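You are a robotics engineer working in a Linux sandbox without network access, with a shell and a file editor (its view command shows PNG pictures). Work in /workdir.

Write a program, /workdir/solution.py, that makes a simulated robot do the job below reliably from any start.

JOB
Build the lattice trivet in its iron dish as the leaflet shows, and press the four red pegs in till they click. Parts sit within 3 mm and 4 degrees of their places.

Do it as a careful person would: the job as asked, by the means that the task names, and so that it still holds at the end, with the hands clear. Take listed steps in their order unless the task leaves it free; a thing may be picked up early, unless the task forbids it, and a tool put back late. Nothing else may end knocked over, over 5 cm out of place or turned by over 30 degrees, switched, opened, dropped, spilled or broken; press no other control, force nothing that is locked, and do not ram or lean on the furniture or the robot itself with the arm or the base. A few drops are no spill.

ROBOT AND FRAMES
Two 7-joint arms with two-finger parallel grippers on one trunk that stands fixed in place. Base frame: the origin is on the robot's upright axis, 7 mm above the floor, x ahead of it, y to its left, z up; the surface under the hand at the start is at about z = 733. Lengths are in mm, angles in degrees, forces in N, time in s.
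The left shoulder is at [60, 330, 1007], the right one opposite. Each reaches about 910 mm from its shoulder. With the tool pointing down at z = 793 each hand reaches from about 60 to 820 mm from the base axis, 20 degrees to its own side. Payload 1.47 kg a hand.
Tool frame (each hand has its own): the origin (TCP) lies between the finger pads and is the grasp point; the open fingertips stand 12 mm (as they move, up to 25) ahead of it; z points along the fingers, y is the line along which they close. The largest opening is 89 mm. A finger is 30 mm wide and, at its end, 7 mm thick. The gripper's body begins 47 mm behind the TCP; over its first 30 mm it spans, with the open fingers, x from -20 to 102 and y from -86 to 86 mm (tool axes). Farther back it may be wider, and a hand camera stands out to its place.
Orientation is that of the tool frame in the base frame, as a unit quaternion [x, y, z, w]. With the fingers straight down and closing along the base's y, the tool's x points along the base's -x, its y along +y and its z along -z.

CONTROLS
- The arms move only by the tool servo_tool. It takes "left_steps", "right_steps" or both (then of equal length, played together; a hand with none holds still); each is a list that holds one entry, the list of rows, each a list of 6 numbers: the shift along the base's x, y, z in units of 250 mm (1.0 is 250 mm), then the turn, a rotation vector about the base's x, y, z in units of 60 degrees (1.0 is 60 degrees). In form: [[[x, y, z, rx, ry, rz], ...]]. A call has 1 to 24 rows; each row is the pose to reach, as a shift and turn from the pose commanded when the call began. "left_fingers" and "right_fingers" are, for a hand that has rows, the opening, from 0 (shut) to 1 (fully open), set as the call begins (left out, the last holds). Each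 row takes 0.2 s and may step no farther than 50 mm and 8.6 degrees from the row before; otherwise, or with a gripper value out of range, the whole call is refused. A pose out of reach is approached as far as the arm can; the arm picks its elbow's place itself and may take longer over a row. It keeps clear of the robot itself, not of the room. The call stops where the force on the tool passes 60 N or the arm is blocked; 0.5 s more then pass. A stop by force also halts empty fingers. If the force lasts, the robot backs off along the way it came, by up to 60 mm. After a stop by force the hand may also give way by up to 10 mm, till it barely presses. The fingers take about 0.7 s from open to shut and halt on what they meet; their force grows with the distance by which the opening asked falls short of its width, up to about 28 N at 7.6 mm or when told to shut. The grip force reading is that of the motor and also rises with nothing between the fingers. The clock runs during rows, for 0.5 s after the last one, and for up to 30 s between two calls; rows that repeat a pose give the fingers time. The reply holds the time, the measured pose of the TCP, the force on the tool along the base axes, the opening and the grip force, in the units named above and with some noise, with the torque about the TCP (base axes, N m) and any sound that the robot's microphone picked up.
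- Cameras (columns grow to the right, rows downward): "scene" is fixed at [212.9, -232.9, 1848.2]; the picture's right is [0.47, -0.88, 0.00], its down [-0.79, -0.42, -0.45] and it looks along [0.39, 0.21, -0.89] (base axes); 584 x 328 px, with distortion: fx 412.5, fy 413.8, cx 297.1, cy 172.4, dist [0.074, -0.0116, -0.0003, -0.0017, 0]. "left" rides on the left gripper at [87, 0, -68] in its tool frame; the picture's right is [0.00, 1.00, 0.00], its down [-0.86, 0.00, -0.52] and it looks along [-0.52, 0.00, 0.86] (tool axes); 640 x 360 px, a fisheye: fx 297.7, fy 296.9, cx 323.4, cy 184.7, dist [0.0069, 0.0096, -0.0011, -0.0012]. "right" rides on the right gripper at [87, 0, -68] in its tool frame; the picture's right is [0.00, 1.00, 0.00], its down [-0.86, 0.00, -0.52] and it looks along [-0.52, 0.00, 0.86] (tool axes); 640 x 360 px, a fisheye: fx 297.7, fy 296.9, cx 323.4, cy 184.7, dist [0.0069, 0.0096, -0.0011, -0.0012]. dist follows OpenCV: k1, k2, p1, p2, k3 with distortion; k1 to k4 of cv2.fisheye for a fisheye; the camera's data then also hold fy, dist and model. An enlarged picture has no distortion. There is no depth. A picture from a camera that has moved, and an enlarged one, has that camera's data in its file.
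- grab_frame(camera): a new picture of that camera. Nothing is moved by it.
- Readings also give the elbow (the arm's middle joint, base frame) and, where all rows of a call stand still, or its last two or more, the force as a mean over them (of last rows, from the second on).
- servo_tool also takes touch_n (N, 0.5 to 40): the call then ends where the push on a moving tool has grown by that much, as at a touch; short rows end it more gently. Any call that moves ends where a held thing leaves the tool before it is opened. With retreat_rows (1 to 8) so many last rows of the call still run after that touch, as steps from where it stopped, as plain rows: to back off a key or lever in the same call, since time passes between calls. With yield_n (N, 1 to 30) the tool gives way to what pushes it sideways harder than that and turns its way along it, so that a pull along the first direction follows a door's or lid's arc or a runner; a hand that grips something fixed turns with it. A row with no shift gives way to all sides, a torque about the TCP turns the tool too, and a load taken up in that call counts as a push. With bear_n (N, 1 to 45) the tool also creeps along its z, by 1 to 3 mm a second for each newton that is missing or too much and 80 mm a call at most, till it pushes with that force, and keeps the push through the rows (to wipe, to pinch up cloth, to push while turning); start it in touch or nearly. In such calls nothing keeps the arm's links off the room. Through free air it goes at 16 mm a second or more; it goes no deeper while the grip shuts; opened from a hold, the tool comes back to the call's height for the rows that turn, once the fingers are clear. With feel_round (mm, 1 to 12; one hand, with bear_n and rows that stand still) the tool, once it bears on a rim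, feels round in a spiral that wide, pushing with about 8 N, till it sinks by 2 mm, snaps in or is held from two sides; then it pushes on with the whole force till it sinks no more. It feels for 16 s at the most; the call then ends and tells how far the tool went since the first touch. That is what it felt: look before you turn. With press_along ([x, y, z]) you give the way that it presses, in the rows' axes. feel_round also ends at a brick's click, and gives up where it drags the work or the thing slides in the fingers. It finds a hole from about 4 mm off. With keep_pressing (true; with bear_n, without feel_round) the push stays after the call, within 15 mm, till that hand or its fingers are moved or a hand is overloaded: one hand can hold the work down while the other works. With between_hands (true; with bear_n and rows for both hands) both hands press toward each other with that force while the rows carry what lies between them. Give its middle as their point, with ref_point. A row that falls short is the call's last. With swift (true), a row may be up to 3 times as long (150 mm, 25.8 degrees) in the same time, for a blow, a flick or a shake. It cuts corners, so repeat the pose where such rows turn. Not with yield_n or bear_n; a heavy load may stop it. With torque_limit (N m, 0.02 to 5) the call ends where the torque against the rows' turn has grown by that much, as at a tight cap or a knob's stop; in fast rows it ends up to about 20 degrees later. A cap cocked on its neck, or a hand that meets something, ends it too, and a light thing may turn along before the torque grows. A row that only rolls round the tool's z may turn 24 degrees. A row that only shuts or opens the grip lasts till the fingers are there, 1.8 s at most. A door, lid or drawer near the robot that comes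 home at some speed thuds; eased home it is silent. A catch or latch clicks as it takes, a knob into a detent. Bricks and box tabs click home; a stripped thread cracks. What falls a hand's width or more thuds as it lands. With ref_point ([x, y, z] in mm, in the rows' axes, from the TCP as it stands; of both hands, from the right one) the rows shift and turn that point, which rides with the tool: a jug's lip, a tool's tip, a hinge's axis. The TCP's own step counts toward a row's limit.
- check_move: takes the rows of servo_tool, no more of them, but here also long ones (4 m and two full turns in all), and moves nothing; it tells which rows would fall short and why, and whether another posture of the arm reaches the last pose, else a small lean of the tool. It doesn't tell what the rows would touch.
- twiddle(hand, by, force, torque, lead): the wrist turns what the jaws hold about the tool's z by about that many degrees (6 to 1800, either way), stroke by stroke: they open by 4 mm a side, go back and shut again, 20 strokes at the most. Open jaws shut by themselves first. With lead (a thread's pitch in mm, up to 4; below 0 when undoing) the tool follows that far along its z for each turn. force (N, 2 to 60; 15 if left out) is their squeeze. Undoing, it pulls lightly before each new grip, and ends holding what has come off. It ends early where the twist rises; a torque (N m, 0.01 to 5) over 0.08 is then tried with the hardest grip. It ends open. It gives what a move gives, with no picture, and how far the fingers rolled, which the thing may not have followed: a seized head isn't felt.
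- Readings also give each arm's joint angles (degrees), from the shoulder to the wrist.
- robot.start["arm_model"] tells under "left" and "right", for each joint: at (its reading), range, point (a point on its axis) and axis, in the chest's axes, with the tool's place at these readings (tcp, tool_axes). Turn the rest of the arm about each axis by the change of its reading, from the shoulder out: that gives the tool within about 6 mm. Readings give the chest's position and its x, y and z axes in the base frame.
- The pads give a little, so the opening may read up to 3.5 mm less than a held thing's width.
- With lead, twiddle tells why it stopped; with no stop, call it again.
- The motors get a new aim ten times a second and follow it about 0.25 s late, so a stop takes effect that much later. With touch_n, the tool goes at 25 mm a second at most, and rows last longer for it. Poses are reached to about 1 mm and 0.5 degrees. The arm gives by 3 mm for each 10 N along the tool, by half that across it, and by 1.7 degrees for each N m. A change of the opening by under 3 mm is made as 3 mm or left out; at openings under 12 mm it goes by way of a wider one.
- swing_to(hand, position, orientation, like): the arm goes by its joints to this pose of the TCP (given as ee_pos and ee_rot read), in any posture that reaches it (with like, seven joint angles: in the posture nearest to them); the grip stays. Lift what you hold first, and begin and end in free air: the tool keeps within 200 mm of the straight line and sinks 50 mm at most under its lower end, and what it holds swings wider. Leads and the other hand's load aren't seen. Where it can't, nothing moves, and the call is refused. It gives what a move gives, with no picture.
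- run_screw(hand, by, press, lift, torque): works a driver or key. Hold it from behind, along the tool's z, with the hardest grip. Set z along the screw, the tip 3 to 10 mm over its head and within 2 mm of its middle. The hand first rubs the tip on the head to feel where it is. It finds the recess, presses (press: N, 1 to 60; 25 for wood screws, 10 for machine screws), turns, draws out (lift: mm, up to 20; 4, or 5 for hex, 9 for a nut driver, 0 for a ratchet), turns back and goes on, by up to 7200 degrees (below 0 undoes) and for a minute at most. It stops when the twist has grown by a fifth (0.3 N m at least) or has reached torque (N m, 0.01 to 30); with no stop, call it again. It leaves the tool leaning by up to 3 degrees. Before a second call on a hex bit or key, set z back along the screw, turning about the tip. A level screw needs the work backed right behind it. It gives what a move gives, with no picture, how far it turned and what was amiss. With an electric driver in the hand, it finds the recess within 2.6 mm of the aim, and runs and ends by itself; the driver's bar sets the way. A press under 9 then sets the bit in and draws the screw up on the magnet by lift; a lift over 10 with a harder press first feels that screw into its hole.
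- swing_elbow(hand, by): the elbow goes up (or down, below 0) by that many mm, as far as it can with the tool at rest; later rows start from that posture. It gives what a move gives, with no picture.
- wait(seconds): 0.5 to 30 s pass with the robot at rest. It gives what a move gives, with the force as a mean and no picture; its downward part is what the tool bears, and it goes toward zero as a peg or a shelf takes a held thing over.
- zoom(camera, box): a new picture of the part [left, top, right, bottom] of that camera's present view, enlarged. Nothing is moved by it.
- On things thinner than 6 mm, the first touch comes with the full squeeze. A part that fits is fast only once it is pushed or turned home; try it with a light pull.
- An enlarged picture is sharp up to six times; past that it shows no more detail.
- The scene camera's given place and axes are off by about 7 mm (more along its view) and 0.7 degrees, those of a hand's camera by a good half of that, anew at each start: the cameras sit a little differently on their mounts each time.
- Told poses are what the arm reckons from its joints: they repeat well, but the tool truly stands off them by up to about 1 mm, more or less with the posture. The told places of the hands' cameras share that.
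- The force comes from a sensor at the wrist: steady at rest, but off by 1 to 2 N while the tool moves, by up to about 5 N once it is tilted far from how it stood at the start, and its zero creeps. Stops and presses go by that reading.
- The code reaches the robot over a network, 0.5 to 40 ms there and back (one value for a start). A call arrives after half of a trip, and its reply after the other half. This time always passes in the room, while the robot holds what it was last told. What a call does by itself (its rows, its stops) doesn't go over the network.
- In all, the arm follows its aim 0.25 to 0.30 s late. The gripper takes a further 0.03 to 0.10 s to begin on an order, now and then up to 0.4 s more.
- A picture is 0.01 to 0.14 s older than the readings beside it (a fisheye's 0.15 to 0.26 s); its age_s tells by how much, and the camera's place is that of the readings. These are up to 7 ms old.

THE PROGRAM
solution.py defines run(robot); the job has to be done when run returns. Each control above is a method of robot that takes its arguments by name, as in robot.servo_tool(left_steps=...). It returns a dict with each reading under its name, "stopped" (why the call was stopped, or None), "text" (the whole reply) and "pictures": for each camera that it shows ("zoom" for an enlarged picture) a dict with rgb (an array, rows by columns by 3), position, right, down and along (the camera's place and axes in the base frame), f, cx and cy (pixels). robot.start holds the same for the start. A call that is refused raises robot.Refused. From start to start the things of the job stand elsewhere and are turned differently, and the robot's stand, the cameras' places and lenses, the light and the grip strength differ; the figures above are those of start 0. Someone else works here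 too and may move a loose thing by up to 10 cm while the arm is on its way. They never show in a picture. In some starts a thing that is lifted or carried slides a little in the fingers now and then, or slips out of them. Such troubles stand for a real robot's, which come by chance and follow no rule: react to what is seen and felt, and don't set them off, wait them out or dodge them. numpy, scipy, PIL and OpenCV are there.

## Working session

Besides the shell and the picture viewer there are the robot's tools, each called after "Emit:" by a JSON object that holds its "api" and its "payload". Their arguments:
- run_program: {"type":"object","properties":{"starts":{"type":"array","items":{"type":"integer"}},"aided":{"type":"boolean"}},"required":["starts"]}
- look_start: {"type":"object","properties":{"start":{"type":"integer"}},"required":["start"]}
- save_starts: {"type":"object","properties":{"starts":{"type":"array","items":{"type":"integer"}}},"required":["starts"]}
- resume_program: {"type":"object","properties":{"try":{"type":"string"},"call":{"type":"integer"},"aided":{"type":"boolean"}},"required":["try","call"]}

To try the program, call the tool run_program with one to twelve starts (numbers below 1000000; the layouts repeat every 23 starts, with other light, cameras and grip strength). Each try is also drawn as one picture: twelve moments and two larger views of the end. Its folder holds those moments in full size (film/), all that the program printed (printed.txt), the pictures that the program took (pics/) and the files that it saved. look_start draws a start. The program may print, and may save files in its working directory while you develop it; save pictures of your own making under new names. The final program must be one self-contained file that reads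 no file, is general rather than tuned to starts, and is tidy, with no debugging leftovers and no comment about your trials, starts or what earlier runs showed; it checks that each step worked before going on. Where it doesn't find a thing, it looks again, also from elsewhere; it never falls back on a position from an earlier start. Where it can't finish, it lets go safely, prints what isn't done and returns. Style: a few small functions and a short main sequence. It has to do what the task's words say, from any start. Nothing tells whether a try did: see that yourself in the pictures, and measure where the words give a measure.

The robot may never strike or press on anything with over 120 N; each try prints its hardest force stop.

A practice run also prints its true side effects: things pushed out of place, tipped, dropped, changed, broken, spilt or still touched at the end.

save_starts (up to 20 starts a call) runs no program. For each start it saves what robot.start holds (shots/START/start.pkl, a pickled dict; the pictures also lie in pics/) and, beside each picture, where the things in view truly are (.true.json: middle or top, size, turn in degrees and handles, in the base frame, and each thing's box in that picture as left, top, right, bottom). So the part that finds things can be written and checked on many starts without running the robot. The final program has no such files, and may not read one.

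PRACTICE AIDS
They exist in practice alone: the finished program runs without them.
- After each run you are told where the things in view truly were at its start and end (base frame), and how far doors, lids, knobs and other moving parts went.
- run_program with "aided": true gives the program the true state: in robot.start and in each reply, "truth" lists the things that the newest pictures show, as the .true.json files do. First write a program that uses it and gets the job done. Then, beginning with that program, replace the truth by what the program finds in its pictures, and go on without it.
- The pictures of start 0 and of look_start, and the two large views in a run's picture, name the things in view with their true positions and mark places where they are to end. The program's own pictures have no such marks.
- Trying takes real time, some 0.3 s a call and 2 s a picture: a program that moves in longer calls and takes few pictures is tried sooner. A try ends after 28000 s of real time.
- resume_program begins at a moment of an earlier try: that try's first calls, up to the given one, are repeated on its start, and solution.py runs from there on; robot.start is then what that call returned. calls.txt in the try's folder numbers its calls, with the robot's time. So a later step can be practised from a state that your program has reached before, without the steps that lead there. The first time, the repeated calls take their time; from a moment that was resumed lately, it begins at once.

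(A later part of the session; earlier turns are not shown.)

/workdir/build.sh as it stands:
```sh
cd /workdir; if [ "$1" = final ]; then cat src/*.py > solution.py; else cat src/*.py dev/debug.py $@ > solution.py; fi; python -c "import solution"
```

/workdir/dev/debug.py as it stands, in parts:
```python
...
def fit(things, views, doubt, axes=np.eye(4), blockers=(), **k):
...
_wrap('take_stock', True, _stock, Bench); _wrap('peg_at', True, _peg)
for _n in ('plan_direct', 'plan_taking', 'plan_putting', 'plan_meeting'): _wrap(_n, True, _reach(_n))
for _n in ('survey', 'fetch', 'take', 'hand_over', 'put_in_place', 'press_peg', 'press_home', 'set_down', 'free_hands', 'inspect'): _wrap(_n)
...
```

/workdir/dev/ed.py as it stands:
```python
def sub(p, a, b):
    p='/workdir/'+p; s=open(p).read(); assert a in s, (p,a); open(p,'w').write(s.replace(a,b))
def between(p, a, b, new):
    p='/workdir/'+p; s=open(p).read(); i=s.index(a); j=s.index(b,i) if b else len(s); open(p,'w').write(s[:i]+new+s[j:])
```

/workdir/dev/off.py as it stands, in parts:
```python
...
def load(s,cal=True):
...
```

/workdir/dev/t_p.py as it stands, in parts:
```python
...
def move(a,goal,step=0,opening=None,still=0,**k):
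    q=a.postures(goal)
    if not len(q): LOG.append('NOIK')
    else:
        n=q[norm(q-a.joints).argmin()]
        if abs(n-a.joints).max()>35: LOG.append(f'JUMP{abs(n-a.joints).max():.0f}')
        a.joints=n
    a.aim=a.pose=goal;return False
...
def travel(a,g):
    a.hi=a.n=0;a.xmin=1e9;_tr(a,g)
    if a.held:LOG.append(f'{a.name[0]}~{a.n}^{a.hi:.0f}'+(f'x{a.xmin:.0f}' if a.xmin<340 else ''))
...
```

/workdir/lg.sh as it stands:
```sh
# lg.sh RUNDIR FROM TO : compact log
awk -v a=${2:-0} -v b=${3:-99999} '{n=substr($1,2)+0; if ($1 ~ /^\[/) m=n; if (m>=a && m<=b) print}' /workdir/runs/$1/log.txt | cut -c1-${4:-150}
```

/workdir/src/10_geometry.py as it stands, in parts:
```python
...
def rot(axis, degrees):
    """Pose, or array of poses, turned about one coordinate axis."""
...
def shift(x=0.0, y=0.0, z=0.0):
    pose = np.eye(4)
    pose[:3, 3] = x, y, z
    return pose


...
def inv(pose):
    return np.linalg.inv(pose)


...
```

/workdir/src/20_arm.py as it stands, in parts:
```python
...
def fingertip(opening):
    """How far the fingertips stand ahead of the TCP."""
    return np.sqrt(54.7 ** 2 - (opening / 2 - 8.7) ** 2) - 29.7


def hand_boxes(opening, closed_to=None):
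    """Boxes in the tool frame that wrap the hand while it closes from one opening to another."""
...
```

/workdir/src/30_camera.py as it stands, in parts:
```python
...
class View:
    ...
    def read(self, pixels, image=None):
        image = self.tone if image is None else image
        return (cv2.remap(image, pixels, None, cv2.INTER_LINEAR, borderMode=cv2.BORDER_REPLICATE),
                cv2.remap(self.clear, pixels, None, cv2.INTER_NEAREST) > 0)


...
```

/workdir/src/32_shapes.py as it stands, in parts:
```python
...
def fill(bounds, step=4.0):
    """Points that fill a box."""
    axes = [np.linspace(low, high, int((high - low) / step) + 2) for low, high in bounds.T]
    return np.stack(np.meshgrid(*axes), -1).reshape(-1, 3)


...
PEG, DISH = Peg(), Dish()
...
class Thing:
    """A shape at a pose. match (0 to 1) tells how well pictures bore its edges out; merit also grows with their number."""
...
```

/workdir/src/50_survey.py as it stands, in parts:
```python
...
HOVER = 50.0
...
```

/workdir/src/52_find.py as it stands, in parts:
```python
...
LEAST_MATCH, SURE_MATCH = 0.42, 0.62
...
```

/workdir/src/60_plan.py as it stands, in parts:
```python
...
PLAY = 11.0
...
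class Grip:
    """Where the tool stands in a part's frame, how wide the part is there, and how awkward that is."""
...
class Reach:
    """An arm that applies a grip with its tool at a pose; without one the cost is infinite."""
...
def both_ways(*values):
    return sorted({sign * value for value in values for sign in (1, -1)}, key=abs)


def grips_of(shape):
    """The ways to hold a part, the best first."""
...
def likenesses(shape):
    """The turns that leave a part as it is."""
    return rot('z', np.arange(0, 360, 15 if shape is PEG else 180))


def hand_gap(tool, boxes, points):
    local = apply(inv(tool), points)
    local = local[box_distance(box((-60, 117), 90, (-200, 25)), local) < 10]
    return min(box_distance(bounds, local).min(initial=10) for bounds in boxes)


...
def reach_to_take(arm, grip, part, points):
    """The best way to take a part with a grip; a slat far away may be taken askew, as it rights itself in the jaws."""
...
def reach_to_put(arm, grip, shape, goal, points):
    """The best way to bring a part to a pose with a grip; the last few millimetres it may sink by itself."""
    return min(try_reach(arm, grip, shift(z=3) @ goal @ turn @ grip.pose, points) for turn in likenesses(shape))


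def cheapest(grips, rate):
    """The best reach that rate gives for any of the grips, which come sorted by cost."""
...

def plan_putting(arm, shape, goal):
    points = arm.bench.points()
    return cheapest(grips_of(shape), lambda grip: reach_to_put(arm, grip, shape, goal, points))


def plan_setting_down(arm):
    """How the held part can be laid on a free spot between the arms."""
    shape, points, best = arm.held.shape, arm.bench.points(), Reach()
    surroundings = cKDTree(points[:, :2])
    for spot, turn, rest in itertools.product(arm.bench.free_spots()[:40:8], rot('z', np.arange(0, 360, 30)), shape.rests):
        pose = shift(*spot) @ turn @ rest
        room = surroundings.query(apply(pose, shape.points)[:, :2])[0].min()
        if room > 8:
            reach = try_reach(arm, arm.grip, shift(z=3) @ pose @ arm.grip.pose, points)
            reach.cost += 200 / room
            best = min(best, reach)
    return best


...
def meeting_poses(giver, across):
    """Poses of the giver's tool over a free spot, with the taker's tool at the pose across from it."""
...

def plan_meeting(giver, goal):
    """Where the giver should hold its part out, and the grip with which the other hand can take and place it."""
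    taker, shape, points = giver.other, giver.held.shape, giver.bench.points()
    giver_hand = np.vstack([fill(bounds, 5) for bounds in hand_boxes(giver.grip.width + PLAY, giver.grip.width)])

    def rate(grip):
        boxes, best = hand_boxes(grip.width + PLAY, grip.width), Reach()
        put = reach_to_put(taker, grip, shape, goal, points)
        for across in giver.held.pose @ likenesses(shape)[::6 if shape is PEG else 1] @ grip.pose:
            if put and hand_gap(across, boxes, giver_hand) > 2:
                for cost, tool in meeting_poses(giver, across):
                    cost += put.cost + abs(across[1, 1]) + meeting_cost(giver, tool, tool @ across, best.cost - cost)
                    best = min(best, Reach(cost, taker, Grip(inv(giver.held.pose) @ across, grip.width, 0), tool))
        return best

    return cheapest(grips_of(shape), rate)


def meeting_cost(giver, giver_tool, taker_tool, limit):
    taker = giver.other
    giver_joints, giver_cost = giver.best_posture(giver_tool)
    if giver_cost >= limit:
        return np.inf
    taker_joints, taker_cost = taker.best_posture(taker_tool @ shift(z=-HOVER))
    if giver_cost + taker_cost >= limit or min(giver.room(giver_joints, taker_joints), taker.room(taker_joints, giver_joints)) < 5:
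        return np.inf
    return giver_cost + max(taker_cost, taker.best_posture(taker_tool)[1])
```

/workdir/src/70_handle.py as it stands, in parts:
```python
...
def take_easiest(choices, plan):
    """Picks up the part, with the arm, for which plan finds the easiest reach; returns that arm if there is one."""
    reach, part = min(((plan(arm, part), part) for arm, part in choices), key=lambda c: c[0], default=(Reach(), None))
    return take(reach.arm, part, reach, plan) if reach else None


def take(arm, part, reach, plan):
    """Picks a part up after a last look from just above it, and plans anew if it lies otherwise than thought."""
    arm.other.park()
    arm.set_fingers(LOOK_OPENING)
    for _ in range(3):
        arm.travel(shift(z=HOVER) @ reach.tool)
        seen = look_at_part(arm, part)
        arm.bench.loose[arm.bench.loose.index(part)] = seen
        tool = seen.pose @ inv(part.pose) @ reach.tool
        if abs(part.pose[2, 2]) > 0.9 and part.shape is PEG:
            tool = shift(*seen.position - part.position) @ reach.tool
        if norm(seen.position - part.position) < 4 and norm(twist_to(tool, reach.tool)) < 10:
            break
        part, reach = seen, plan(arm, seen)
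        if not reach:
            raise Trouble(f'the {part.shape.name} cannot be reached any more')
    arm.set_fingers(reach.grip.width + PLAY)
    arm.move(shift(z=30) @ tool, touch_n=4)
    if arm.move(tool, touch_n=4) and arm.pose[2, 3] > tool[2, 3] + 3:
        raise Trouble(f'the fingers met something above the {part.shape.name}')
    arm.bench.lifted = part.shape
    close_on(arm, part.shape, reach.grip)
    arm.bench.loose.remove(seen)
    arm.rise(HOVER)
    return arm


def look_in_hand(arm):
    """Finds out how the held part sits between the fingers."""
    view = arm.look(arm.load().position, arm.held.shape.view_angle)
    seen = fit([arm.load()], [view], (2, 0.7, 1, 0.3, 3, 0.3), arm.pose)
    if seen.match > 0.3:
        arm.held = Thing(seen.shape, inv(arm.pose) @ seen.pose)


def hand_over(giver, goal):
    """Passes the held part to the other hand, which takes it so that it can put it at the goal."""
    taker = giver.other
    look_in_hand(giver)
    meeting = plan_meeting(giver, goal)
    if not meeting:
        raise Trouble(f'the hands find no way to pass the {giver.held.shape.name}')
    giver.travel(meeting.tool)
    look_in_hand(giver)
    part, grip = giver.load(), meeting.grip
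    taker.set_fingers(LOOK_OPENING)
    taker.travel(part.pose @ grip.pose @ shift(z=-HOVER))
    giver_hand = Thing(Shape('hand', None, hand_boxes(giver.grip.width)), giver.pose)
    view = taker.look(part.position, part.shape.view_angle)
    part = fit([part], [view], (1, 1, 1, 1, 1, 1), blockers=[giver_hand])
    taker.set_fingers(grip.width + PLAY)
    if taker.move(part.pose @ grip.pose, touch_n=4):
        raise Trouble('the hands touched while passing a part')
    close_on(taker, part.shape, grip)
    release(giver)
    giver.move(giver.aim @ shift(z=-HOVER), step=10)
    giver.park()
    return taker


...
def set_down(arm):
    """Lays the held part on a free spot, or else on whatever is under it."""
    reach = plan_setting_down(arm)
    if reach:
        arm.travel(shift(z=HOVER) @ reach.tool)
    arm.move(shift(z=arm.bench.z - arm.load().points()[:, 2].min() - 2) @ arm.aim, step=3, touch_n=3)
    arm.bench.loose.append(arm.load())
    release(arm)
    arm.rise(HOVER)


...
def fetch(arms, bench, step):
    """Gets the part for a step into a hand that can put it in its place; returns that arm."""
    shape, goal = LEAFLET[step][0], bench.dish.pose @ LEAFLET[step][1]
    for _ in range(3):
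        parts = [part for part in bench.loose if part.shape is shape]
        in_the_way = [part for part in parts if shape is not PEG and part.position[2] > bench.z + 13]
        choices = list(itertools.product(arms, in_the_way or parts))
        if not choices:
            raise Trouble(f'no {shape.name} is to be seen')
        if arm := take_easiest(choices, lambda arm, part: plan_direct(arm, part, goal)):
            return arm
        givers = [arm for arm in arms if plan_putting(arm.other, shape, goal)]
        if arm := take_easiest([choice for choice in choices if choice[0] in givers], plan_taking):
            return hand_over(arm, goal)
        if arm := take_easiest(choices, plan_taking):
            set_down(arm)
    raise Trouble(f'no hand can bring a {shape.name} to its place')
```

Emit:
{"api": "run_program", "payload": {"starts": [31,32,33,34,25,29], "aided": true}}

```text
start 31: the program ran to its end; ended at 750 s after 422 calls; force stops 0; side effects: none; picture: runs/024_start31/film.png
truly, at the start (base frame, mm): short maple slat middle [452.0, 255.0, 742.0], turned -49.0 degrees; long maple slat middle [636.0, 267.0, 742.0], turned -91.0 degrees; short maple slat middle [584.0, 247.0, 742.0], turned -80.0 degrees; short walnut slat middle [649.0, -374.0, 742.0], turned -85.0 degrees; long walnut slat middle [571.0, -309.0, 742.0], turned -94.0 degrees; long walnut slat middle [812.0, -321.0, 742.0], turned 33.0 degrees; short walnut slat middle [451.0, -263.0, 742.0], turned -54.0 degrees; red peg middle [740.0, 190.0, 747.0], turned -106.0 degrees; red peg middle [758.0, 388.0, 747.0], turned 82.0 degrees; red peg middle [507.0, -99.0, 747.0], turned 40.0 degrees; red peg middle [808.0, 364.0, 747.0], turned -93.0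 degrees; setting wheel middle [504.0, 490.0, 737.0], turned -85.0 degrees; trivet dish middle [659.0, -18.0, 741.0], turned -85.0 degrees
truly, at the end (base frame, mm): short maple slat middle [608.0, -23.0, 749.0], turned -85.0 degrees; long maple slat middle [659.0, -19.0, 749.0], turned -85.0 degrees; short maple slat middle [711.0, -14.0, 749.0], turned -85.0 degrees; short walnut slat middle [653.0, 53.0, 749.0], turned 5.0 degrees; long walnut slat middle [661.0, -43.0, 749.0], turned -175.0 degrees; long walnut slat middle [657.0, 5.0, 749.0], turned 5.0 degrees; short walnut slat middle [666.0, -91.0, 749.0], turned 5.0 degrees; red peg middle [740.0, 190.0, 747.0], turned -106.0 degrees; red peg middle [758.0, 388.0, 747.0], turned 82.0 degrees; red peg middle [507.0, -99.0, 747.0], turned 40.0 degrees; red peg middle [808.0, 364.0, 747.0], turned -93.0 degrees; trivet dish middle [659.0, -18.0, 741.0], turned -85.0 degrees; peg block middle [695.0, 275.0, 743.0], turned -85.0 degrees; leaflet middle [913.0, 73.0, 865.0], turned -81.0 degrees; setting wheel middle [504.0, 490.0, 737.0], turned -85.0 degrees; thumb nut middle [497.0, 547.0, 738.0], turned -85.0 degrees
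 step == 7: raise SystemError('stop')
                  ^^^^^^^^^^^^^^^^^^^^^^^^^
SystemError: stop

[421 t750] END judge 210.7 mm 0.0 deg pegs z [-8.2 -8.2 -8.2 -8.2]

start 32: the program ran to its end; ended at 1267 s after 742 calls; force stops 0; side effects: none; picture: runs/024_start32/film.png
truly, at the start (base frame, mm): short maple slat middle [429.0, 221.0, 751.0], turned -43.0 degrees; long maple slat middle [612.0, 238.0, 751.0], turned -89.0 degrees; short maple slat middle [549.0, 255.0, 751.0], turned 106.0 degrees; short walnut slat middle [566.0, -317.0, 751.0], turned -86.0 degrees; long walnut slat middle [494.0, -345.0, 751.0], turned -91.0 degrees; long walnut slat middle [716.0, -354.0, 751.0], turned 151.0 degrees; short walnut slat middle [391.0, -270.0, 751.0], turned -95.0 degrees; red peg middle [786.0, 296.0, 756.0], turned 39.0 degrees; red peg middle [491.0, -9.0, 756.0], turned 18.0 degrees; red peg middle [766.0, 185.0, 756.0], turned 44.0 degrees; red peg middle [744.0, 341.0, 756.0], turned -119.0 degrees; peg block middle [683.0, 235.0, 752.0], turned -89.0 degrees; trivet dish middle [627.0, -56.0, 750.0], turned -89.0 degrees; setting wheel middle [508.0, 463.0, 746.0], turned -89.0 degrees; mill crank middle [573.0, 481.0, 758.0], turned -89.0 degrees; thumb nut middle [505.0, 520.0, 748.0], turned -89.0 degrees
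truly, at the end (base frame, mm): short maple slat middle [679.0, -57.0, 758.0], turned 91.0 degrees; long maple slat middle [627.0, -57.0, 758.0], turned -89.0 degrees; short maple slat middle [575.0, -58.0, 758.0], turned 91.0 degrees; short walnut slat middle [628.0, -129.0, 758.0], turned 1.0 degrees; long walnut slat middle [628.0, -81.0, 758.0], turned -179.0 degrees; long walnut slat middle [627.0, -33.0, 758.0], turned -179.0 degrees; short walnut slat middle [627.0, 15.0, 758.0], turned -179.0 degrees; red peg middle [786.0, 296.0, 756.0], turned 39.0 degrees; red peg middle [491.0, -9.0, 756.0], turned 18.0 degrees; red peg middle [766.0, 185.0, 756.0], turned 44.0 degrees; red peg middle [744.0, 341.0, 756.0], turned -119.0 degrees; trivet dish middle [627.0, -56.0, 750.0], turned -89.0 degrees; peg block middle [683.0, 235.0, 752.0], turned -89.0 degrees; thumb nut middle [505.0, 520.0, 748.0], turned -89.0 degrees; setting wheel middle [508.0, 463.0, 746.0], turned -89.0 degrees; thumb nut middle [504.0, 576.0, 748.0], turned -89.0 degrees
 step == 7: raise SystemError('stop')
                  ^^^^^^^^^^^^^^^^^^^^^^^^^
SystemError: stop

[741 t1267] END judge 223.2 mm 0.0 deg pegs z [-8.2 -8.2 -8.2 -8.2]

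start 33: the program ran to its end; ended at 1458 s after 840 calls; force stops 0; side effects: none; picture: runs/024_start33/film.png
truly, at the start (base frame, mm): short maple slat middle [462.0, -108.0, 756.0], turned 104.0 degrees; long maple slat middle [386.0, 92.0, 756.0], turned -104.0 degrees; short maple slat middle [644.0, 112.0, 756.0], turned -88.0 degrees; short walnut slat middle [408.0, -311.0, 756.0], turned -106.0 degrees; long walnut slat middle [384.0, -477.0, 756.0], turned -37.0 degrees; long walnut slat middle [713.0, -482.0, 756.0], turned 97.0 degrees; short walnut slat middle [615.0, -503.0, 756.0], turned -76.0 degrees; red peg middle [685.0, 25.0, 760.0], turned 111.0 degrees; red peg middle [775.0, 37.0, 760.0], turned -178.0 degrees; red peg middle [851.0, 85.0, 760.0], turned 25.0 degrees; red peg middle [474.0, 62.0, 760.0], turned -176.0 degrees; peg block middle [737.0, 101.0, 757.0], turned -95.0 degrees; trivet dish middle [653.0, -182.0, 754.0], turned -95.0 degrees; setting wheel middle [585.0, 345.0, 751.0], turned -95.0 degrees; mill crank middle [652.0, 357.0, 762.0], turned -95.0 degrees; thumb nut middle [588.0, 402.0, 752.0], turned -95.0 degrees
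truly, at the end (base frame, mm): short maple slat middle [600.0, -179.0, 763.0], turned 85.0 degrees; long maple slat middle [652.0, -183.0, 763.0], turned -95.0 degrees; short maple slat middle [703.0, -187.0, 763.0], turned -95.0 degrees; short walnut slat middle [645.0, -255.0, 763.0], turned 175.0 degrees; long walnut slat middle [654.0, -159.0, 763.0], turned -5.0 degrees; long walnut slat middle [649.0, -207.0, 763.0], turned 175.0 degrees; short walnut slat middle [441.0, 210.0, 754.0], turned 0.0 degrees; red peg middle [685.0, 25.0, 760.0], turned 111.0 degrees; red peg middle [775.0, 37.0, 760.0], turned -178.0 degrees; red peg middle [851.0, 85.0, 760.0], turned 25.0 degrees; red peg middle [474.0, 62.0, 760.0], turned -176.0 degrees; thumb nut middle [593.0, 458.0, 752.0], turned -95.0 degrees; thumb nut middle [598.0, 514.0, 752.0], turned -95.0 degrees; thumb nut middle [588.0, 402.0, 752.0], turned -95.0 degrees; thumb nut middle [602.0, 570.0, 752.0], turned -95.0 degrees; setting wheel middle [585.0, 345.0, 751.0], turned -95.0 degrees
Not done: short walnut slat, red peg, red peg, red peg, red peg.

start 34: the program ran to its end; ended at 1972 s after 1150 calls; force stops 0; side effects: none; picture: runs/024_start34/film.png
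truly, at the start (base frame, mm): short maple slat middle [393.0, 95.0, 754.0], turned 43.0 degrees; long maple slat middle [644.0, 172.0, 754.0], turned -93.0 degrees; short maple slat middle [539.0, 167.0, 754.0], turned -97.0 degrees; short walnut slat middle [583.0, -380.0, 754.0], turned -82.0 degrees; long walnut slat middle [706.0, -425.0, 754.0], turned 50.0 degrees; long walnut slat middle [426.0, -287.0, 754.0], turned 97.0 degrees; short walnut slat middle [507.0, -462.0, 754.0], turned 100.0 degrees; red peg middle [867.0, 194.0, 759.0], turned 22.0 degrees; red peg middle [608.0, 98.0, 759.0], turned -44.0 degrees; red peg middle [672.0, 116.0, 753.0], turned -77.0 degrees; red peg middle [820.0, 293.0, 759.0], turned 15.0 degrees; setting wheel middle [554.0, 407.0, 749.0], turned -93.0 degrees; peg block middle [714.0, 168.0, 755.0], turned -93.0 degrees; mill crank middle [620.0, 420.0, 761.0], turned -93.0 degrees; trivet dish middle [638.0, -118.0, 753.0], turned -93.0 degrees; thumb nut middle [555.0, 464.0, 751.0], turned -93.0 degrees
truly, at the end (base frame, mm): short maple slat middle [684.0, -116.0, 761.0], turned -98.0 degrees; long maple slat middle [633.0, -108.0, 761.0], turned -98.0 degrees; short maple slat middle [581.0, -101.0, 761.0], turned -98.0 degrees; short walnut slat middle [401.0, 89.0, 752.0], turned 60.0 degrees; long walnut slat middle [636.0, -85.0, 761.0], turned 171.0 degrees; long walnut slat middle [629.0, -132.0, 761.0], turned 171.0 degrees; short walnut slat middle [623.0, -180.0, 761.0], turned -8.0 degrees; red peg middle [867.0, 194.0, 759.0], turned 22.0 degrees; red peg middle [608.0, 98.0, 759.0], turned -44.0 degrees; red peg middle [672.0, 116.0, 753.0], turned -77.0 degrees; red peg middle [820.0, 293.0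, 759.0], turned 15.0 degrees; thumb nut middle [555.0, 464.0, 751.0], turned -93.0 degrees; thumb nut middle [558.0, 520.0, 751.0], turned -93.0 degrees; setting wheel middle [554.0, 407.0, 749.0], turned -93.0 degrees; thumb nut middle [561.0, 576.0, 751.0], turned -93.0 degrees; burr spindle middle [626.0, 531.0, 810.0], turned -93.0 degrees
Not done: short walnut slat, red peg, red peg, red peg, red peg.

start 25: the program ran to its end; ended at 1125 s after 649 calls; force stops 0; side effects: none; picture: runs/024_start25/film.png
truly, at the start (base frame, mm): short maple slat middle [434.0, -243.0, 753.0], turned -80.0 degrees; long maple slat middle [433.0, 134.0, 753.0], turned 84.0 degrees; short maple slat middle [655.0, 104.0, 753.0], turned -101.0 degrees; short walnut slat middle [505.0, -487.0, 753.0], turned -118.0 degrees; long walnut slat middle [422.0, -374.0, 753.0], turned 176.0 degrees; long walnut slat middle [714.0, -521.0, 753.0], turned -75.0 degrees; short walnut slat middle [601.0, -466.0, 753.0], turned -99.0 degrees; red peg middle [600.0, 203.0, 758.0], turned 91.0 degrees; red peg middle [801.0, 199.0, 758.0], turned 86.0 degrees; red peg middle [792.0, 22.0, 758.0], turned 94.0 degrees; red peg middle [611.0, -4.0, 758.0], turned 74.0 degrees; setting wheel middle [597.0, 312.0, 748.0], turned -96.0 degrees; peg block middle [743.0, 64.0, 754.0], turned -96.0 degrees; mill crank middle [664.0, 322.0, 760.0], turned -96.0 degrees; thumb nut middle [601.0, 369.0, 750.0], turned -96.0 degrees; bean hopper middle [774.0, 292.0, 774.0], turned -96.0 degrees
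truly, at the end (base frame, mm): short maple slat middle [704.0, -223.0, 760.0], turned -96.0 degrees; long maple slat middle [652.0, -217.0, 760.0], turned 84.0 degrees; short maple slat middle [600.0, -211.0, 760.0], turned -96.0 degrees; short walnut slat middle [644.0, -288.0, 760.0], turned 174.0 degrees; long walnut slat middle [649.0, -241.0, 760.0], turned 174.0 degrees; long walnut slat middle [655.0, -193.0, 760.0], turned -6.0 degrees; short walnut slat middle [660.0, -146.0, 760.0], turned -6.0 degrees; red peg middle [600.0, 203.0, 758.0], turned 91.0 degrees; red peg middle [801.0, 199.0, 758.0], turned 86.0 degrees; red peg middle [792.0, 22.0, 758.0], turned 94.0 degrees; red peg middle [611.0, -4.0, 758.0], turned 74.0 degrees; trivet dish middle [652.0, -218.0, 752.0], turned -96.0 degrees; peg block middle [743.0, 64.0, 754.0], turned -96.0 degrees; leaflet middle [910.0, -176.0, 876.0], turned -99.0 degrees; thumb nut middle [614.0, 480.0, 750.0], turned -96.0 degrees; thumb nut middle [607.0, 425.0, 750.0], turned -96.0 degrees
 step == 7: raise SystemError('stop')
                  ^^^^^^^^^^^^^^^^^^^^^^^^^
SystemError: stop

[648 t1125] END judge 303.4 mm 0.0 deg pegs z [-8.2 -8.2 -8.2 -8.2]

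start 29: the program ran to its end; ended at 1487 s after 859 calls; force stops 0; side effects: none; picture: runs/024_start29/film.png
truly, at the start (base frame, mm): short maple slat middle [552.0, 174.0, 741.0], turned -92.0 degrees; long maple slat middle [660.0, 203.0, 741.0], turned -93.0 degrees; short maple slat middle [487.0, 263.0, 741.0], turned 67.0 degrees; short walnut slat middle [356.0, -283.0, 741.0], turned 74.0 degrees; long walnut slat middle [543.0, -406.0, 741.0], turned -92.0 degrees; long walnut slat middle [775.0, -434.0, 741.0], turned -94.0 degrees; short walnut slat middle [633.0, -389.0, 741.0], turned 69.0 degrees; red peg middle [773.0, 47.0, 746.0], turned -109.0 degrees; red peg middle [878.0, 93.0, 746.0], turned -88.0 degrees; red peg middle [699.0, 320.0, 746.0], turned 115.0 degrees; red peg middle [587.0, 215.0, 746.0], turned 140.0 degrees; thumb nut middle [565.0, 628.0, 738.0], turned -92.0 degrees; thumb nut middle [563.0, 572.0, 738.0], turned -92.0 degrees; burr spindle middle [630.0, 529.0, 797.0], turned -92.0 degrees; ring burr middle [632.0, 611.0, 745.0], turned -92.0 degrees; thumb nut middle [562.0, 516.0, 738.0], turned -92.0 degrees
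truly, at the end (base frame, mm): short maple slat middle [712.0, -122.0, 748.0], turned -92.0 degrees; long maple slat middle [660.0, -120.0, 748.0], turned 88.0 degrees; short maple slat middle [608.0, -119.0, 748.0], turned -92.0 degrees; short walnut slat middle [662.0, -48.0, 748.0], turned 179.0 degrees; long walnut slat middle [659.0, -145.0, 748.0], turned -1.0 degrees; long walnut slat middle [660.0, -97.0, 748.0], turned 179.0 degrees; short walnut slat middle [658.0, -192.0, 748.0], turned -1.0 degrees; red peg middle [773.0, 47.0, 746.0], turned -109.0 degrees; red peg middle [878.0, 93.0, 746.0], turned -88.0 degrees; red peg middle [699.0, 320.0, 746.0], turned 115.0 degrees; red peg middle [587.0, 215.0, 746.0], turned 140.0 degrees; trivet dish middle [659.0, -120.0, 740.0], turned -92.0 degrees; peg block middle [727.0, 169.0, 749.0], turned -92.0 degrees; leaflet middle [932.0, -148.0, 864.0], turned -90.0 degrees; thumb nut middle [562.0, 516.0, 738.0], turned -92.0 degrees; thumb nut middle [560.0, 460.0, 738.0], turned -92.0 degrees
 step == 7: raise SystemError('stop')
                  ^^^^^^^^^^^^^^^^^^^^^^^^^
SystemError: stop

[858 t1487] END judge 291.0 mm 1.0 deg pegs z [-8.2 -8.2 -8.2 -8.2]
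```

```bash
cd /workdir; cat /tmp/reg.txt | grep -E "!!|MISS|\?" ; wc -l /tmp/reg.txt; for s in 31 32 33 34 25 29; do echo "== $s"; grep -E "FORCED|^Setback|>> hand_over|>> set_down" runs/024_start$s/log.txt | grep -v "slipped out" | cut -c1-100 | sed 's/Setback: //; s/ t[0-9]*\]/]/' | tr '\n' '|'; echo; done
```

```text
21 /tmp/reg.txt
== 31
[161] FORCED DROP 3|
== 32
[83] FORCED DROP 0|[187] FORCED DROP 1|[292] FORCED DROP 2|[369] >> hand_over []|[415] FORCED DROP 3|the long walnut slat is no longer where it was.|[594] FORCED DROP 4|
== 33
[82] FORCED DROP 0|[268] FORCED DROP 4|[346] >> hand_over []|[394] FORCED DROP 5|[499] >> hand_over []|the hands find no way to pass the short walnut slat.|[504] >> set_down []|[582] >> hand_over []|the hands find no way to pass the short walnut slat.|[587] >> set_down []|[664] >> hand_over []|the hands find no way to pass the short walnut slat.|[669] >> set_down []|[746] >> hand_over []|the hands find no way to pass the short walnut slat.|[751] >> set_down []|[829] >> hand_over []|the hands find no way to pass the short walnut slat.|[834] >> set_down []|
== 34
[83] FORCED DROP 0|[161] >> hand_over []|[206] FORCED DROP 1|[311] >> hand_over []|[329] FORCED DROP 2|[406] >> hand_over []|[452] FORCED DROP 3|[556] >> hand_over []|the left hand got no proper hold of the long walnut slat.|[577] >> set_down []|[657] >> hand_over []|[703] FORCED DROP 5|[807] >> hand_over []|the hands find no way to pass the short walnut slat.|[812] >> set_down []|[890] >> hand_over []|the hands find no way to pass the short walnut slat.|[895] >> set_down []|[973] >> hand_over []|the hands find no way to pass the short walnut slat.|[978] >> set_down []|[1056] >> hand_over []|the hands find no way to pass the short walnut slat.|[1061] >> set_down []|[1139] >>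 hand_over []|the hands find no way to pass the short walnut slat.|[1144] >> set_down []|
== 25
[108] FORCED DROP 1|[265] FORCED DROP 4|[370] FORCED DROP 5|the right hand got no proper hold of the short walnut slat.|[553] FORCED DROP 6|
== 29
[84] FORCED DROP 0|[162] >> hand_over []|[207] FORCED DROP 1|[285] >> set_down []|the short maple slat is no longer where it was.|[399] FORCED DROP 2|[504] FORCED DROP 3|[582] >> hand_over []|[630] FORCED DROP 4|[735] FORCED DROP 5|
```

```bash
cd /workdir && f(){ n=$(grep -n "TROUBLE $2" runs/$1/log.txt | head -1 | cut -d: -f1); echo "== $1"; head -$n runs/$1/log.txt | grep -v "red peg\|peg block" | tail -$3 | cut -c1-170; }; f 024_start32 "the long walnut slat is no" 14; f 024_start34 "the left hand got" 16; f 024_start25 "the right hand got" 14; f 024_start29 "the short maple slat is no" 42 | grep -v "swing\|walnut"
```

```text
== 024_start32
[483 t818]       long walnut slat [ 507. -320.  751.] 84 [0. 0. 1.] m=0.68 [-0.4  0.7 -0.2 -0.4]
[483 t818]       long walnut slat [ 715. -353.  751.] 151 [-0.  0.  1.] m=0.68 [-0.7  0.8 -0.1  0.2]
[483 t818]       short walnut slat [ 391. -269.  751.] 85 [-0. -0.  1.] m=0.62 [-0.2  0.8 -0.3  0.1]
[483 t818] >> fetch [3]
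[483 t818]   plan plan_direct left 5.5 0.5s (array([ 504., -342.,  781.]), array([-0.06, -0.5 , -0.87]), array([21.,  0., 31.]), 16.0)
[483 t818]   plan plan_direct left 12.9 2.0s (array([ 629., -306.,  776.]), array([ 0.62, -0.34, -0.71]), array([-98.,   0.,  25.]), 16.0)
[483 t818]   plan plan_direct right 3.4 0.1s (array([ 509., -295.,  772.]), array([-0.,  0., -1.]), array([26.,  0., 21.]), 16.0)
[483 t818]   plan plan_direct right 4.0 0.2s (array([ 738., -366.,  772.]), array([-0., -0., -1.]), array([26.,  0., 21.]), 16.0)
[483 t818] >> take []
[484 t850]     swing l  [380.1 494.8 970.7] F [ 0.   0.  -0.1] w 0.0 [-27 -22   0 138   0  64 -27] 
[485 t852]     servo r {'right_fingers': 40} [ 380.3 -329.1  971.1] F [-0.1 -0.3 -0.4] w 39.9  
[486 t854]     swing r  [ 509.7 -294.7  821.7] F [-0.1  0.  -0.1] w 39.9 [ 23  10 -19 132   6  39 -83] 
[488 t855]   fit 25 look_at_part long walnut slat 1 m=0.04 [-2.7  0.2  0.  -0.  -0.  -1.2] err [ 49.8 -63.2  -0.2   0.3]
[488 t855] TROUBLE the long walnut slat is no longer where it was
== 024_start34
[558 t966]   fit 38 look_in_hand long walnut slat 1 m=0.81 [-0.4  0.5  0.4 -0.   0.   0.1] err [0.7 1.5 0.7 0.4]
[558 t966]   plan plan_meeting right 7.4 4.8s (array([433.,  14., 872.]), array([ 0.3 ,  0.64, -0.71]), array([-26.,   0.,  21.]), 16.0)
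[559 t972]     swing r  [ 617.7 -289.4  867.8] F [-0.4  0.8 -0.6] w 19.9 [  8  18  -2 113  -9  41  92] 
[560 t973]     swing r  [ 571.7 -212.5  899.1] F [-0.4  0.5 -1. ] w 20.4 [  9   5   6 128 -20  30  54] 
[561 t975]     swing r  [ 525.2 -136.4  909.7] F [-0.3  0.1 -0.6] w 20.4 [ 12  -2  10 142 -21  13   8] 
[562 t977]     swing r  [479.3 -61.7 898.1] F [-0.2 -0.1  0. ] w 20.4 [-61   9  82 144 -62  -3 -13] 
[563 t979]     swing r  [433.7  14.7 873.1] F [ 0.3 -0.5  1. ] w 20.4 [ -8  16  31 141 -68 -23 -62] 
[565 t980]   fit 39 look_in_hand long walnut slat 1 m=0.29 [ 0.4 -0.2  0.4  0.   5.7  0.4] err [ -2.7 -15.5  20.3 -11.2]
[566 t982]     servo l {'left_fingers': 40} [380.2 495.1 974.9] F [-0.1 -0.1  0. ] w 40.0  
[567 t985]     swing l  [508.5  52.2 909.8] F [0.1 0.3 0.3] w 40.0 [  9  20   6 108  46  69 -34] 
[569 t986]   fit 40 hand_over long walnut slat 1 m=0.16 [ 0.2  1.  -0.9 -0.2 -0.  -0.4] err [ -1.1 -14.8  19.7 -15.4]
[570 t988]     servo l {'left_fingers': 27} [508.3  50.7 909.7] F [0.  0.2 0.2] w 26.9  
[571 t990]     servo l {'touch_n': 4} [494.1  19.8 873.8] F [0.  1.  0.8] w 26.9  
[572 t992]     servo l {'left_fingers': 0} [493.5  19.1 873.8] F [-0.1  0.2  0.3] w 0.0  
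[573 t993]     servo l {'left_fingers': 27} [493.5  19.1 873.9] F [0.  0.1 0.7] w 26.9  
[573 t993] TROUBLE the left hand got no proper hold of the long walnut slat
== 024_start25
PRESS 5 False 0.13224193736448342
[466 t822] >> fetch [6]
[466 t822]   plan plan_direct left inf 0.9s 
[466 t822]   plan plan_direct right 3.1 0.3s (array([ 596., -492.,  774.]), array([-0., -0., -1.]), array([26.,  0., 21.]), 16.0)
[466 t822] >> take []
[467 t825]     servo r {'right_fingers': 40} [ 644.  -288.5  841. ] F [ 0.2 -0.3  0.2] w 40.0  
[468 t827]     swing r  [ 596.3 -492.9  824.2] F [ 0.1 -0.2  0.2] w 40.0 [-12  27  -5 105   3  48  80] 
[470 t828]   fit 39 look_at_part short walnut slat 1 m=0.85 [ 0.1  0.4 -0.1 -0.  -0.   0. ] err [-0.5 -0.3  0.3  0. ]
[471 t829]     servo r {'right_fingers': 27} [ 596.3 -492.7  824.2] F [ 0.1 -0.2  0.1] w 26.7  
[472 t831]     servo r {'touch_n': 4} [ 596.2 -492.2  804. ] F [ 0.1 -0.3  0.3] w 26.7  
[473 t832]     servo r {'touch_n': 4} [ 596.8 -492.1  774.4] F [ 0.3 -0.3  0.2] w 26.7  
[474 t834]     servo r {'right_fingers': 0} [ 596.7 -492.1  774.3] F [ 0.4 -0.3  0.2] w 0.0  
[475 t835]     servo r {'right_fingers': 27} [ 596.7 -492.1  774.3] F [ 0.5 -0.4  0.3] w 26.7  
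[475 t835] TROUBLE the right hand got no proper hold of the short walnut slat
== 024_start29
[289 t534] >> take []
[291 t541]     servo l {'left_fingers': 40} [379.8 494.7 961.4] F [ 0.4  0.  -0.1] w 40.1  
[294 t545]   fit 12 look_at_part short maple slat 1 m=0.70 [ 0.5 -0.3 -0.  -0.   0.   0.1] err [ 0.7 -1.   0.1 -0.4]
[295 t546]     servo l {'left_fingers': 27} [487.3 262.1 812.1] F [0.3 0.3 0.3] w 26.9  
[296 t547]     servo l {'touch_n': 4} [487.4 262.2 791.5] F [0.1 0.2 0.3] w 26.9  
[297 t549]     servo l {'touch_n': 4} [487.6 262.3 762.2] F [0.3 0.4 0.1] w 26.9  
[298 t550]     servo l {'left_fingers': 0} [487.6 262.3 762.3] F [0.1 0.2 0.1] w 16.1  
[299 t552]     servo l  [487.4 262.2 811.7] F [0.7 0.4 0. ] w 16.1  
[299 t552] >> put_in_place [1]
[302 t556]   fit 13 look_in_hand short maple slat 1 m=0.70 [-0.9  0.6  0.1  0.  -0.1 -0. ] err [-0.8  0.7 -0.2 -0.2]
[304 t558]   fit 14 look_at_dish dish 2 m=0.67 [-0.4 -0.2 -0.2 -0.  -0.1 -0.6] err [-0.7  0.4  0.4 -0. ]
[304 t558]   fit 15 look_at_dish long maple slat 1 m=0.74 [ 0. -0. -0. -0.  0. -0.] err [-0.7 -0.6  0.9 -0.1]
[305 t559]     servo l {'touch_n': 4} [ 606.9 -118.6  796.3] F [ 0.2  0.2 -0.2] w 16.1  
[306 t563]     servo l {'touch_n': 4} [ 607.  -118.7  769.5] F [0.5 0.4 0.4] w 16.1  the force on the tool change
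[307 t565]     servo l {'left_fingers': 27} [ 607.  -118.7  769.5] F [0.2 0.6 0.1] w 27.1  
[308 t566]     servo l  [ 606.6 -118.4  819.3] F [0.2 0.2 0. ] w 27.1  
[308 t566] >> press_home [1]
[310 t569]     servo l {'left_fingers': 0} [ 606.7 -117.8  836.1] F [0.2 0.5 0.2] w 0.0  
[312 t570]   fit 16 look_at_dish dish 3 m=0.69 [ 0.3 -0.4  0.4  0.  -0.1  0.1] err [-0.5 -0.   0.3  0. ]
[312 t570]   fit 17 look_at_dish long maple slat 2 m=0.76 [-0. -0. -0. -0. -0. -0.] err [-0.5 -1.1  0.8  0. ]
[313 t572]     servo l {'touch_n': 4} [ 606.6 -117.8  813.1] F [0.  0.  0.1] w 0.0  
[314 t575]     servo l {'touch_n': 3} [ 606.3 -118.1  782.6] F [0.3 0.2 0.5] w 0.0  the force on the tool change
[315 t577]     servo l {'bear_n': 6, 'press_along': [0, 0, -1]} [ 606.9 -118.7  782.6] F [-2.2  2.3  5.3] w 0.0  
[316 t579]     servo l  [ 606.7 -118.2  828. ] F [ 0.1  0.1 -0.4] w 0.0  
PRESS 1 False -0.421738218921746
[316 t579] >> fetch [2]
[316 t579]   plan plan_direct left inf 0.5s 
[316 t579]   plan plan_direct right inf 2.0s 
[316 t579]   plan plan_putting right 0.1 0.0s (array([ 711., -122.,  772.]), array([ 0., -0., -1.]), array([ 0.,  0., 21.]), 16.0)
[316 t579]   plan plan_putting left 3.6 0.1s (array([ 711., -115.,  776.]), array([-0.02, -0.71, -0.71]), array([-6.,  0., 25.]), 16.0)
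[316 t579]   plan plan_taking left 0.1 0.0s (array([400., -10., 763.]), array([-0., -0., -1.]), array([ 0., 19., -0.]), 20.0)
[316 t579]   plan plan_taking right 0.0 0.0s (array([400., -10., 763.]), array([-0., -0., -1.]), array([ 0., 19., -0.]), 20.0)
[316 t579] >> take []
[318 t586]     servo r {'right_fingers': 40} [ 380.1 -384.6  960.6] F [ 0.  -0.6  0.5] w 40.1  
[321 t589]   fit 18 look_at_part short maple slat 1 m=0.31 [-0.1  2.1 -0.   0.  -0.   0.1] err [-1.7  1.8  2.6 -0. ]
[321 t589] TROUBLE the short maple slat is no longer where it was
```

```bash
cd /workdir && bash lg.sh 024_start25 476 545 | grep "short walnut"; cat > /tmp/e.py <<'EOF'
exec(open('/workdir/dev/ed.py').read())
P='src/60_plan.py'; H='src/70_handle.py'
between(P,'def plan_putting','def plan_setting_down','''def ways_to_put(arm, shape, goal):
    points = arm.bench.points()
    return sorted(filter(None, (reach_to_put(arm, grip, shape, goal, points) for grip in grips_of(shape))))


def second_grips(shape, first, puts):
    """The grips, the best first, that leave room for a first hand on the part and suit one of the puts."""
    first_hand = np.vstack([fill(bounds, 5) for bounds in hand_boxes(first.width + PLAY, first.width)])
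    for put, turn in itertools.product(puts, likenesses(shape)[::6 if shape is PEG else 1]):
        grip = Grip(turn @ put.grip.pose, put.grip.width, put.cost)
        if hand_gap(inv(first.pose) @ grip.pose, hand_boxes(grip.width + PLAY, grip.width), first_hand) > 2:
            yield grip


def plan_giving(arm, part, puts):
    """How this arm can take a part so that the other can take it over and make one of the puts."""
    def rate(grip):
        take = reach_to_take(arm, grip, part, points)
        second = take and next(second_grips(part.shape, grip, puts), None)
        take.cost += second.cost - puts[0].cost if second else np.inf
        return take

    points = arm.bench.points(without=part)
    return cheapest(grips_of(part.shape), rate) if puts else Reach()


''')
between(P,'def plan_meeting','def meeting_cost','''def plan_meeting(giver, puts):
    """Where the giver should hold its part out, and the grip with which the other hand should take it."""
    def rate(grip):
        across, best = giver.held.pose @ grip.pose, Reach()
        for cost, tool in meeting_poses(giver, across):
            cost += grip.cost + abs(across[1, 1])
            best = min(best, Reach(cost + meeting_cost(giver, tool, tool @ across, best.cost - cost), giver.other, grip, tool))
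        return best

    return cheapest(second_grips(giver.held.shape, Grip(inv(giver.held.pose), giver.grip.width, 0), puts), rate)


''')
sub(H,'''def hand_over(giver, goal):
    """Passes the held part to the other hand, which takes it so that it can put it at the goal."""''','''def hand_over(giver, puts):
    """Passes the held part to the other hand, which takes it so that it can make one of the puts."""''')
sub(H,'plan_meeting(giver, goal)','plan_meeting(giver, puts)')
sub(H,'''        givers = [arm for arm in arms if plan_putting(arm.other, shape, goal)]
        if arm := take_easiest([choice for choice in choices if choice[0] in givers], plan_taking):
            return hand_over(arm, goal)
''','''        puts = {arm: ways_to_put(arm, shape, goal) for arm in arms}
        if arm := take_easiest(choices, lambda arm, part: plan_giving(arm, part, puts[arm.other])):
            return hand_over(arm, puts[arm.other])
''')
sub(H,'''    seen = fit([arm.load()], [view], (2, 0.7, 1, 0.3, 3, 0.3), arm.pose)
    if seen.match > 0.3:
        arm.held = Thing(seen.shape, inv(arm.pose) @ seen.pose)
''','''    pads = shift(z=fingertip(arm.opening) - 8)
    swivels = arm.pose @ pads @ rot('y', both_ways(0, 7, 14, 21)) @ inv(pads) @ arm.held.pose
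    fits = [fit([Thing(arm.held.shape, pose)], [view], (2, 0.7, 1, 0.3, 3, 0.3), arm.pose) for pose in swivels]
    seen = fits[0] if fits[0].match > SURE_MATCH else max(fits, key=lambda thing: thing.merit)
    if seen.match > 0.3:
        arm.held = Thing(seen.shape, inv(arm.pose) @ seen.pose)
''')
sub(H,'''        arm.travel(shift(z=HOVER) @ reach.tool)
    arm.move(shift(z=arm.bench.z''','''        arm.travel(shift(z=HOVER) @ reach.tool)
        arm.bench.loose.append(Thing(arm.held.shape, shift(z=-3) @ reach.tool @ inv(arm.grip.pose)))
    arm.move(shift(z=arm.bench.z''')
sub(H,'''    arm.bench.loose.append(arm.load())
''','')
sub('dev/debug.py',"'plan_putting'","'plan_giving'")
EOF
python /tmp/e.py; cat dev/t_p.py; for k in "red peg" slat; do grep -h "look_in_hand.*$k" runs/0{17,19,24}_*/log.txt | grep -o "m=[0-9.]*" | cut -c3- | sort -n | awk '{a[NR]=$1} END {print NR, a[1],a[2],a[3],a[4],a[5],a[6],a[int(NR/10)],a[int(NR/4)],"...",a[int(NR/2)]}'; done
```

```text
[542 t921]       short walnut slat [ 633. -548.  754.] 81 [ 0. -0.  1.] m=0.74 [-0.3 -0.6  0.7 -0.1]
exec(open('/workdir/dev/off.py').read())
class Rb:
    class Refused(Exception):pass
SH={x.name: x for x in (LONG_MAPLE, SHORT_MAPLE, LONG_WALNUT, SHORT_WALNUT, PEG, DISH, BLOCK)}
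def bench_of(s):
    f=f'/workdir/runs/008_start{s}/bench.pkl'
    if not os.path.exists(f):
        views,T,z,wall=load(s);b=Bench();b.z=z;b.wall=wall;b.take_stock(views)
        pickle.dump((z,wall,b.fixtures.data,b.dish.pose,[(t.shape.name,t.pose) for t in b.loose]),open(f,'wb'))
    b=Bench();b.z,b.wall,fx,d,l=pickle.load(open(f,'rb'));b.fixtures=cKDTree(fx);b.dish=Thing(DISH,d);b.loose=[Thing(SH[n],p) for n,p in l];return b
LOG=[]
def swing(a,pose,q,splits=0):
    path=a.frames(np.linspace(a.joints,q,12))[-1][:,:3,3]
    a.hi=max(a.hi,path[:,2].max()-a.bench.z); a.n+=1; a.xmin=min(a.xmin,path[:,0].min())
    a.aim=a.pose=pose;a.joints=q
def move(a,goal,step=0,opening=None,still=0,**k):
    q=a.postures(goal)
    if not len(q): LOG.append('NOIK')
    else:
        n=q[norm(q-a.joints).argmin()]
        if abs(n-a.joints).max()>35: LOG.append(f'JUMP{abs(n-a.joints).max():.0f}')
        a.joints=n
    a.aim=a.pose=goal;return False
_tr=Arm.travel
def travel(a,g):
    a.hi=a.n=0;a.xmin=1e9;_tr(a,g)
    if a.held:LOG.append(f'{a.name[0]}~{a.n}^{a.hi:.0f}'+(f'x{a.xmin:.0f}' if a.xmin<340 else ''))
Arm.swing,Arm.move,Arm.travel,Arm.look,Arm.rest=swing,move,travel,lambda *a:None,lambda *a:None
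look_at_part=lambda a,p:p
look_in_hand=lambda a:0
look_at_dish=lambda a:a.bench.dish.pose
def close_on(a,s,g):a.held,a.grip=Thing(s,inv(g.pose)),g
_take=take
def take(arm,part,reach,plan):
    LOG.append(f'take {arm.name[0]} {part.position[:2].round()} c{reach.cost:.1f} lean{np.degrees(np.arccos(-reach.tool[2,2])):.0f} x{reach.grip.pose[0,3]:.0f}');return _take(arm,part,reach,plan)
_pm=plan_meeting
def plan_meeting(g,goal):
    t=time.time();r=_pm(g,goal);LOG.append(f'meet c{r.cost:.1f} {time.time()-t:.0f}s'+(f' {r.tool[:3,3].round()} lean{np.degrees(np.arccos(-r.grip.pose[2,2])):.0f}' if r else ''));return r
_sd=set_down
def set_down(a):LOG.append('setdown');_sd(a);a.bench.loose[-1].pose[2,3]+=2
def press_home(arms,bench,step):
    shape,place=LEAFLET[step];r=min(plan_pressing(arm, Thing(shape, bench.dish.pose @ place)) for arm in arms);LOG.append(f'press c{r.cost:.1f}')
    r.arm.other.park();r.arm.travel(shift(z=HOVER)@r.tool);bench.pressed.add(step)
def setup(s):
    global fit
    fit=_fit;b=bench_of(s);fit=lambda t,*a,**k:t[0]
    rb=Rb();rb.start=pickle.load(open(f'/workdir/shots/{s}/start.pkl','rb'))
    arms=L,R=Arm(rb,'left',b),Arm(rb,'right',b);L.other,R.other=R,L;L.park();R.park()
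    return b,arms
_fit=fit
def do(b,arms,step,s):
    LOG.clear();t=time.time()
    try:put_in_place(fetch(arms,b,step),step);press_home(arms,b,step)
    except Trouble as e:
        LOG.append(f'TROUBLE {e}');b.built.add(step)
        for a in arms:a.held=None;a.aim=a.pose=a.home();a.joints=a.best_posture(a.aim)[0]
    print(s,step,*LOG,f'{time.time()-t:.0f}s',flush=True)
if __name__=='__main__' and 't_p' in sys.argv[0]:
  for s in map(int,sys.argv[2:]):
    b,arms=setup(s)
    for step in range(11):do(b,arms,step,s)
def from_state(f,s):
    global fit
    R_=eval(open(f).read());b=Bench();b.z,b.wall,b.built=R_['z'],np.array(R_['wall']),R_['built'];b.pressed=set(b.built)
    th=lambda t:Thing(SH[t[0]],np.array(t[1]))
    b.fixtures=cKDTree(np.array(R_['fix'],float));b.dish=th(R_['dish']);b.loose=list(map(th,R_['loose']));fit=lambda t,*a,**k:t[0]
    rb=Rb();rb.start=pickle.load(open(f'/workdir/shots/{s%23}/start.pkl','rb'))
    arms=L,R=Arm(rb,'left',b),Arm(rb,'right',b);L.other,R.other=R,L
    for a in arms:a.aim=a.pose=a.home();a.joints=a.best_posture(a.aim)[0]
    return b,arms
149 0.00 0.00 0.00 0.00 0.00 0.00 0.55 0.71 ... 0.84
153 0.29 0.40 0.46 0.53 0.55 0.58 0.65 0.72 ... 0.77
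```

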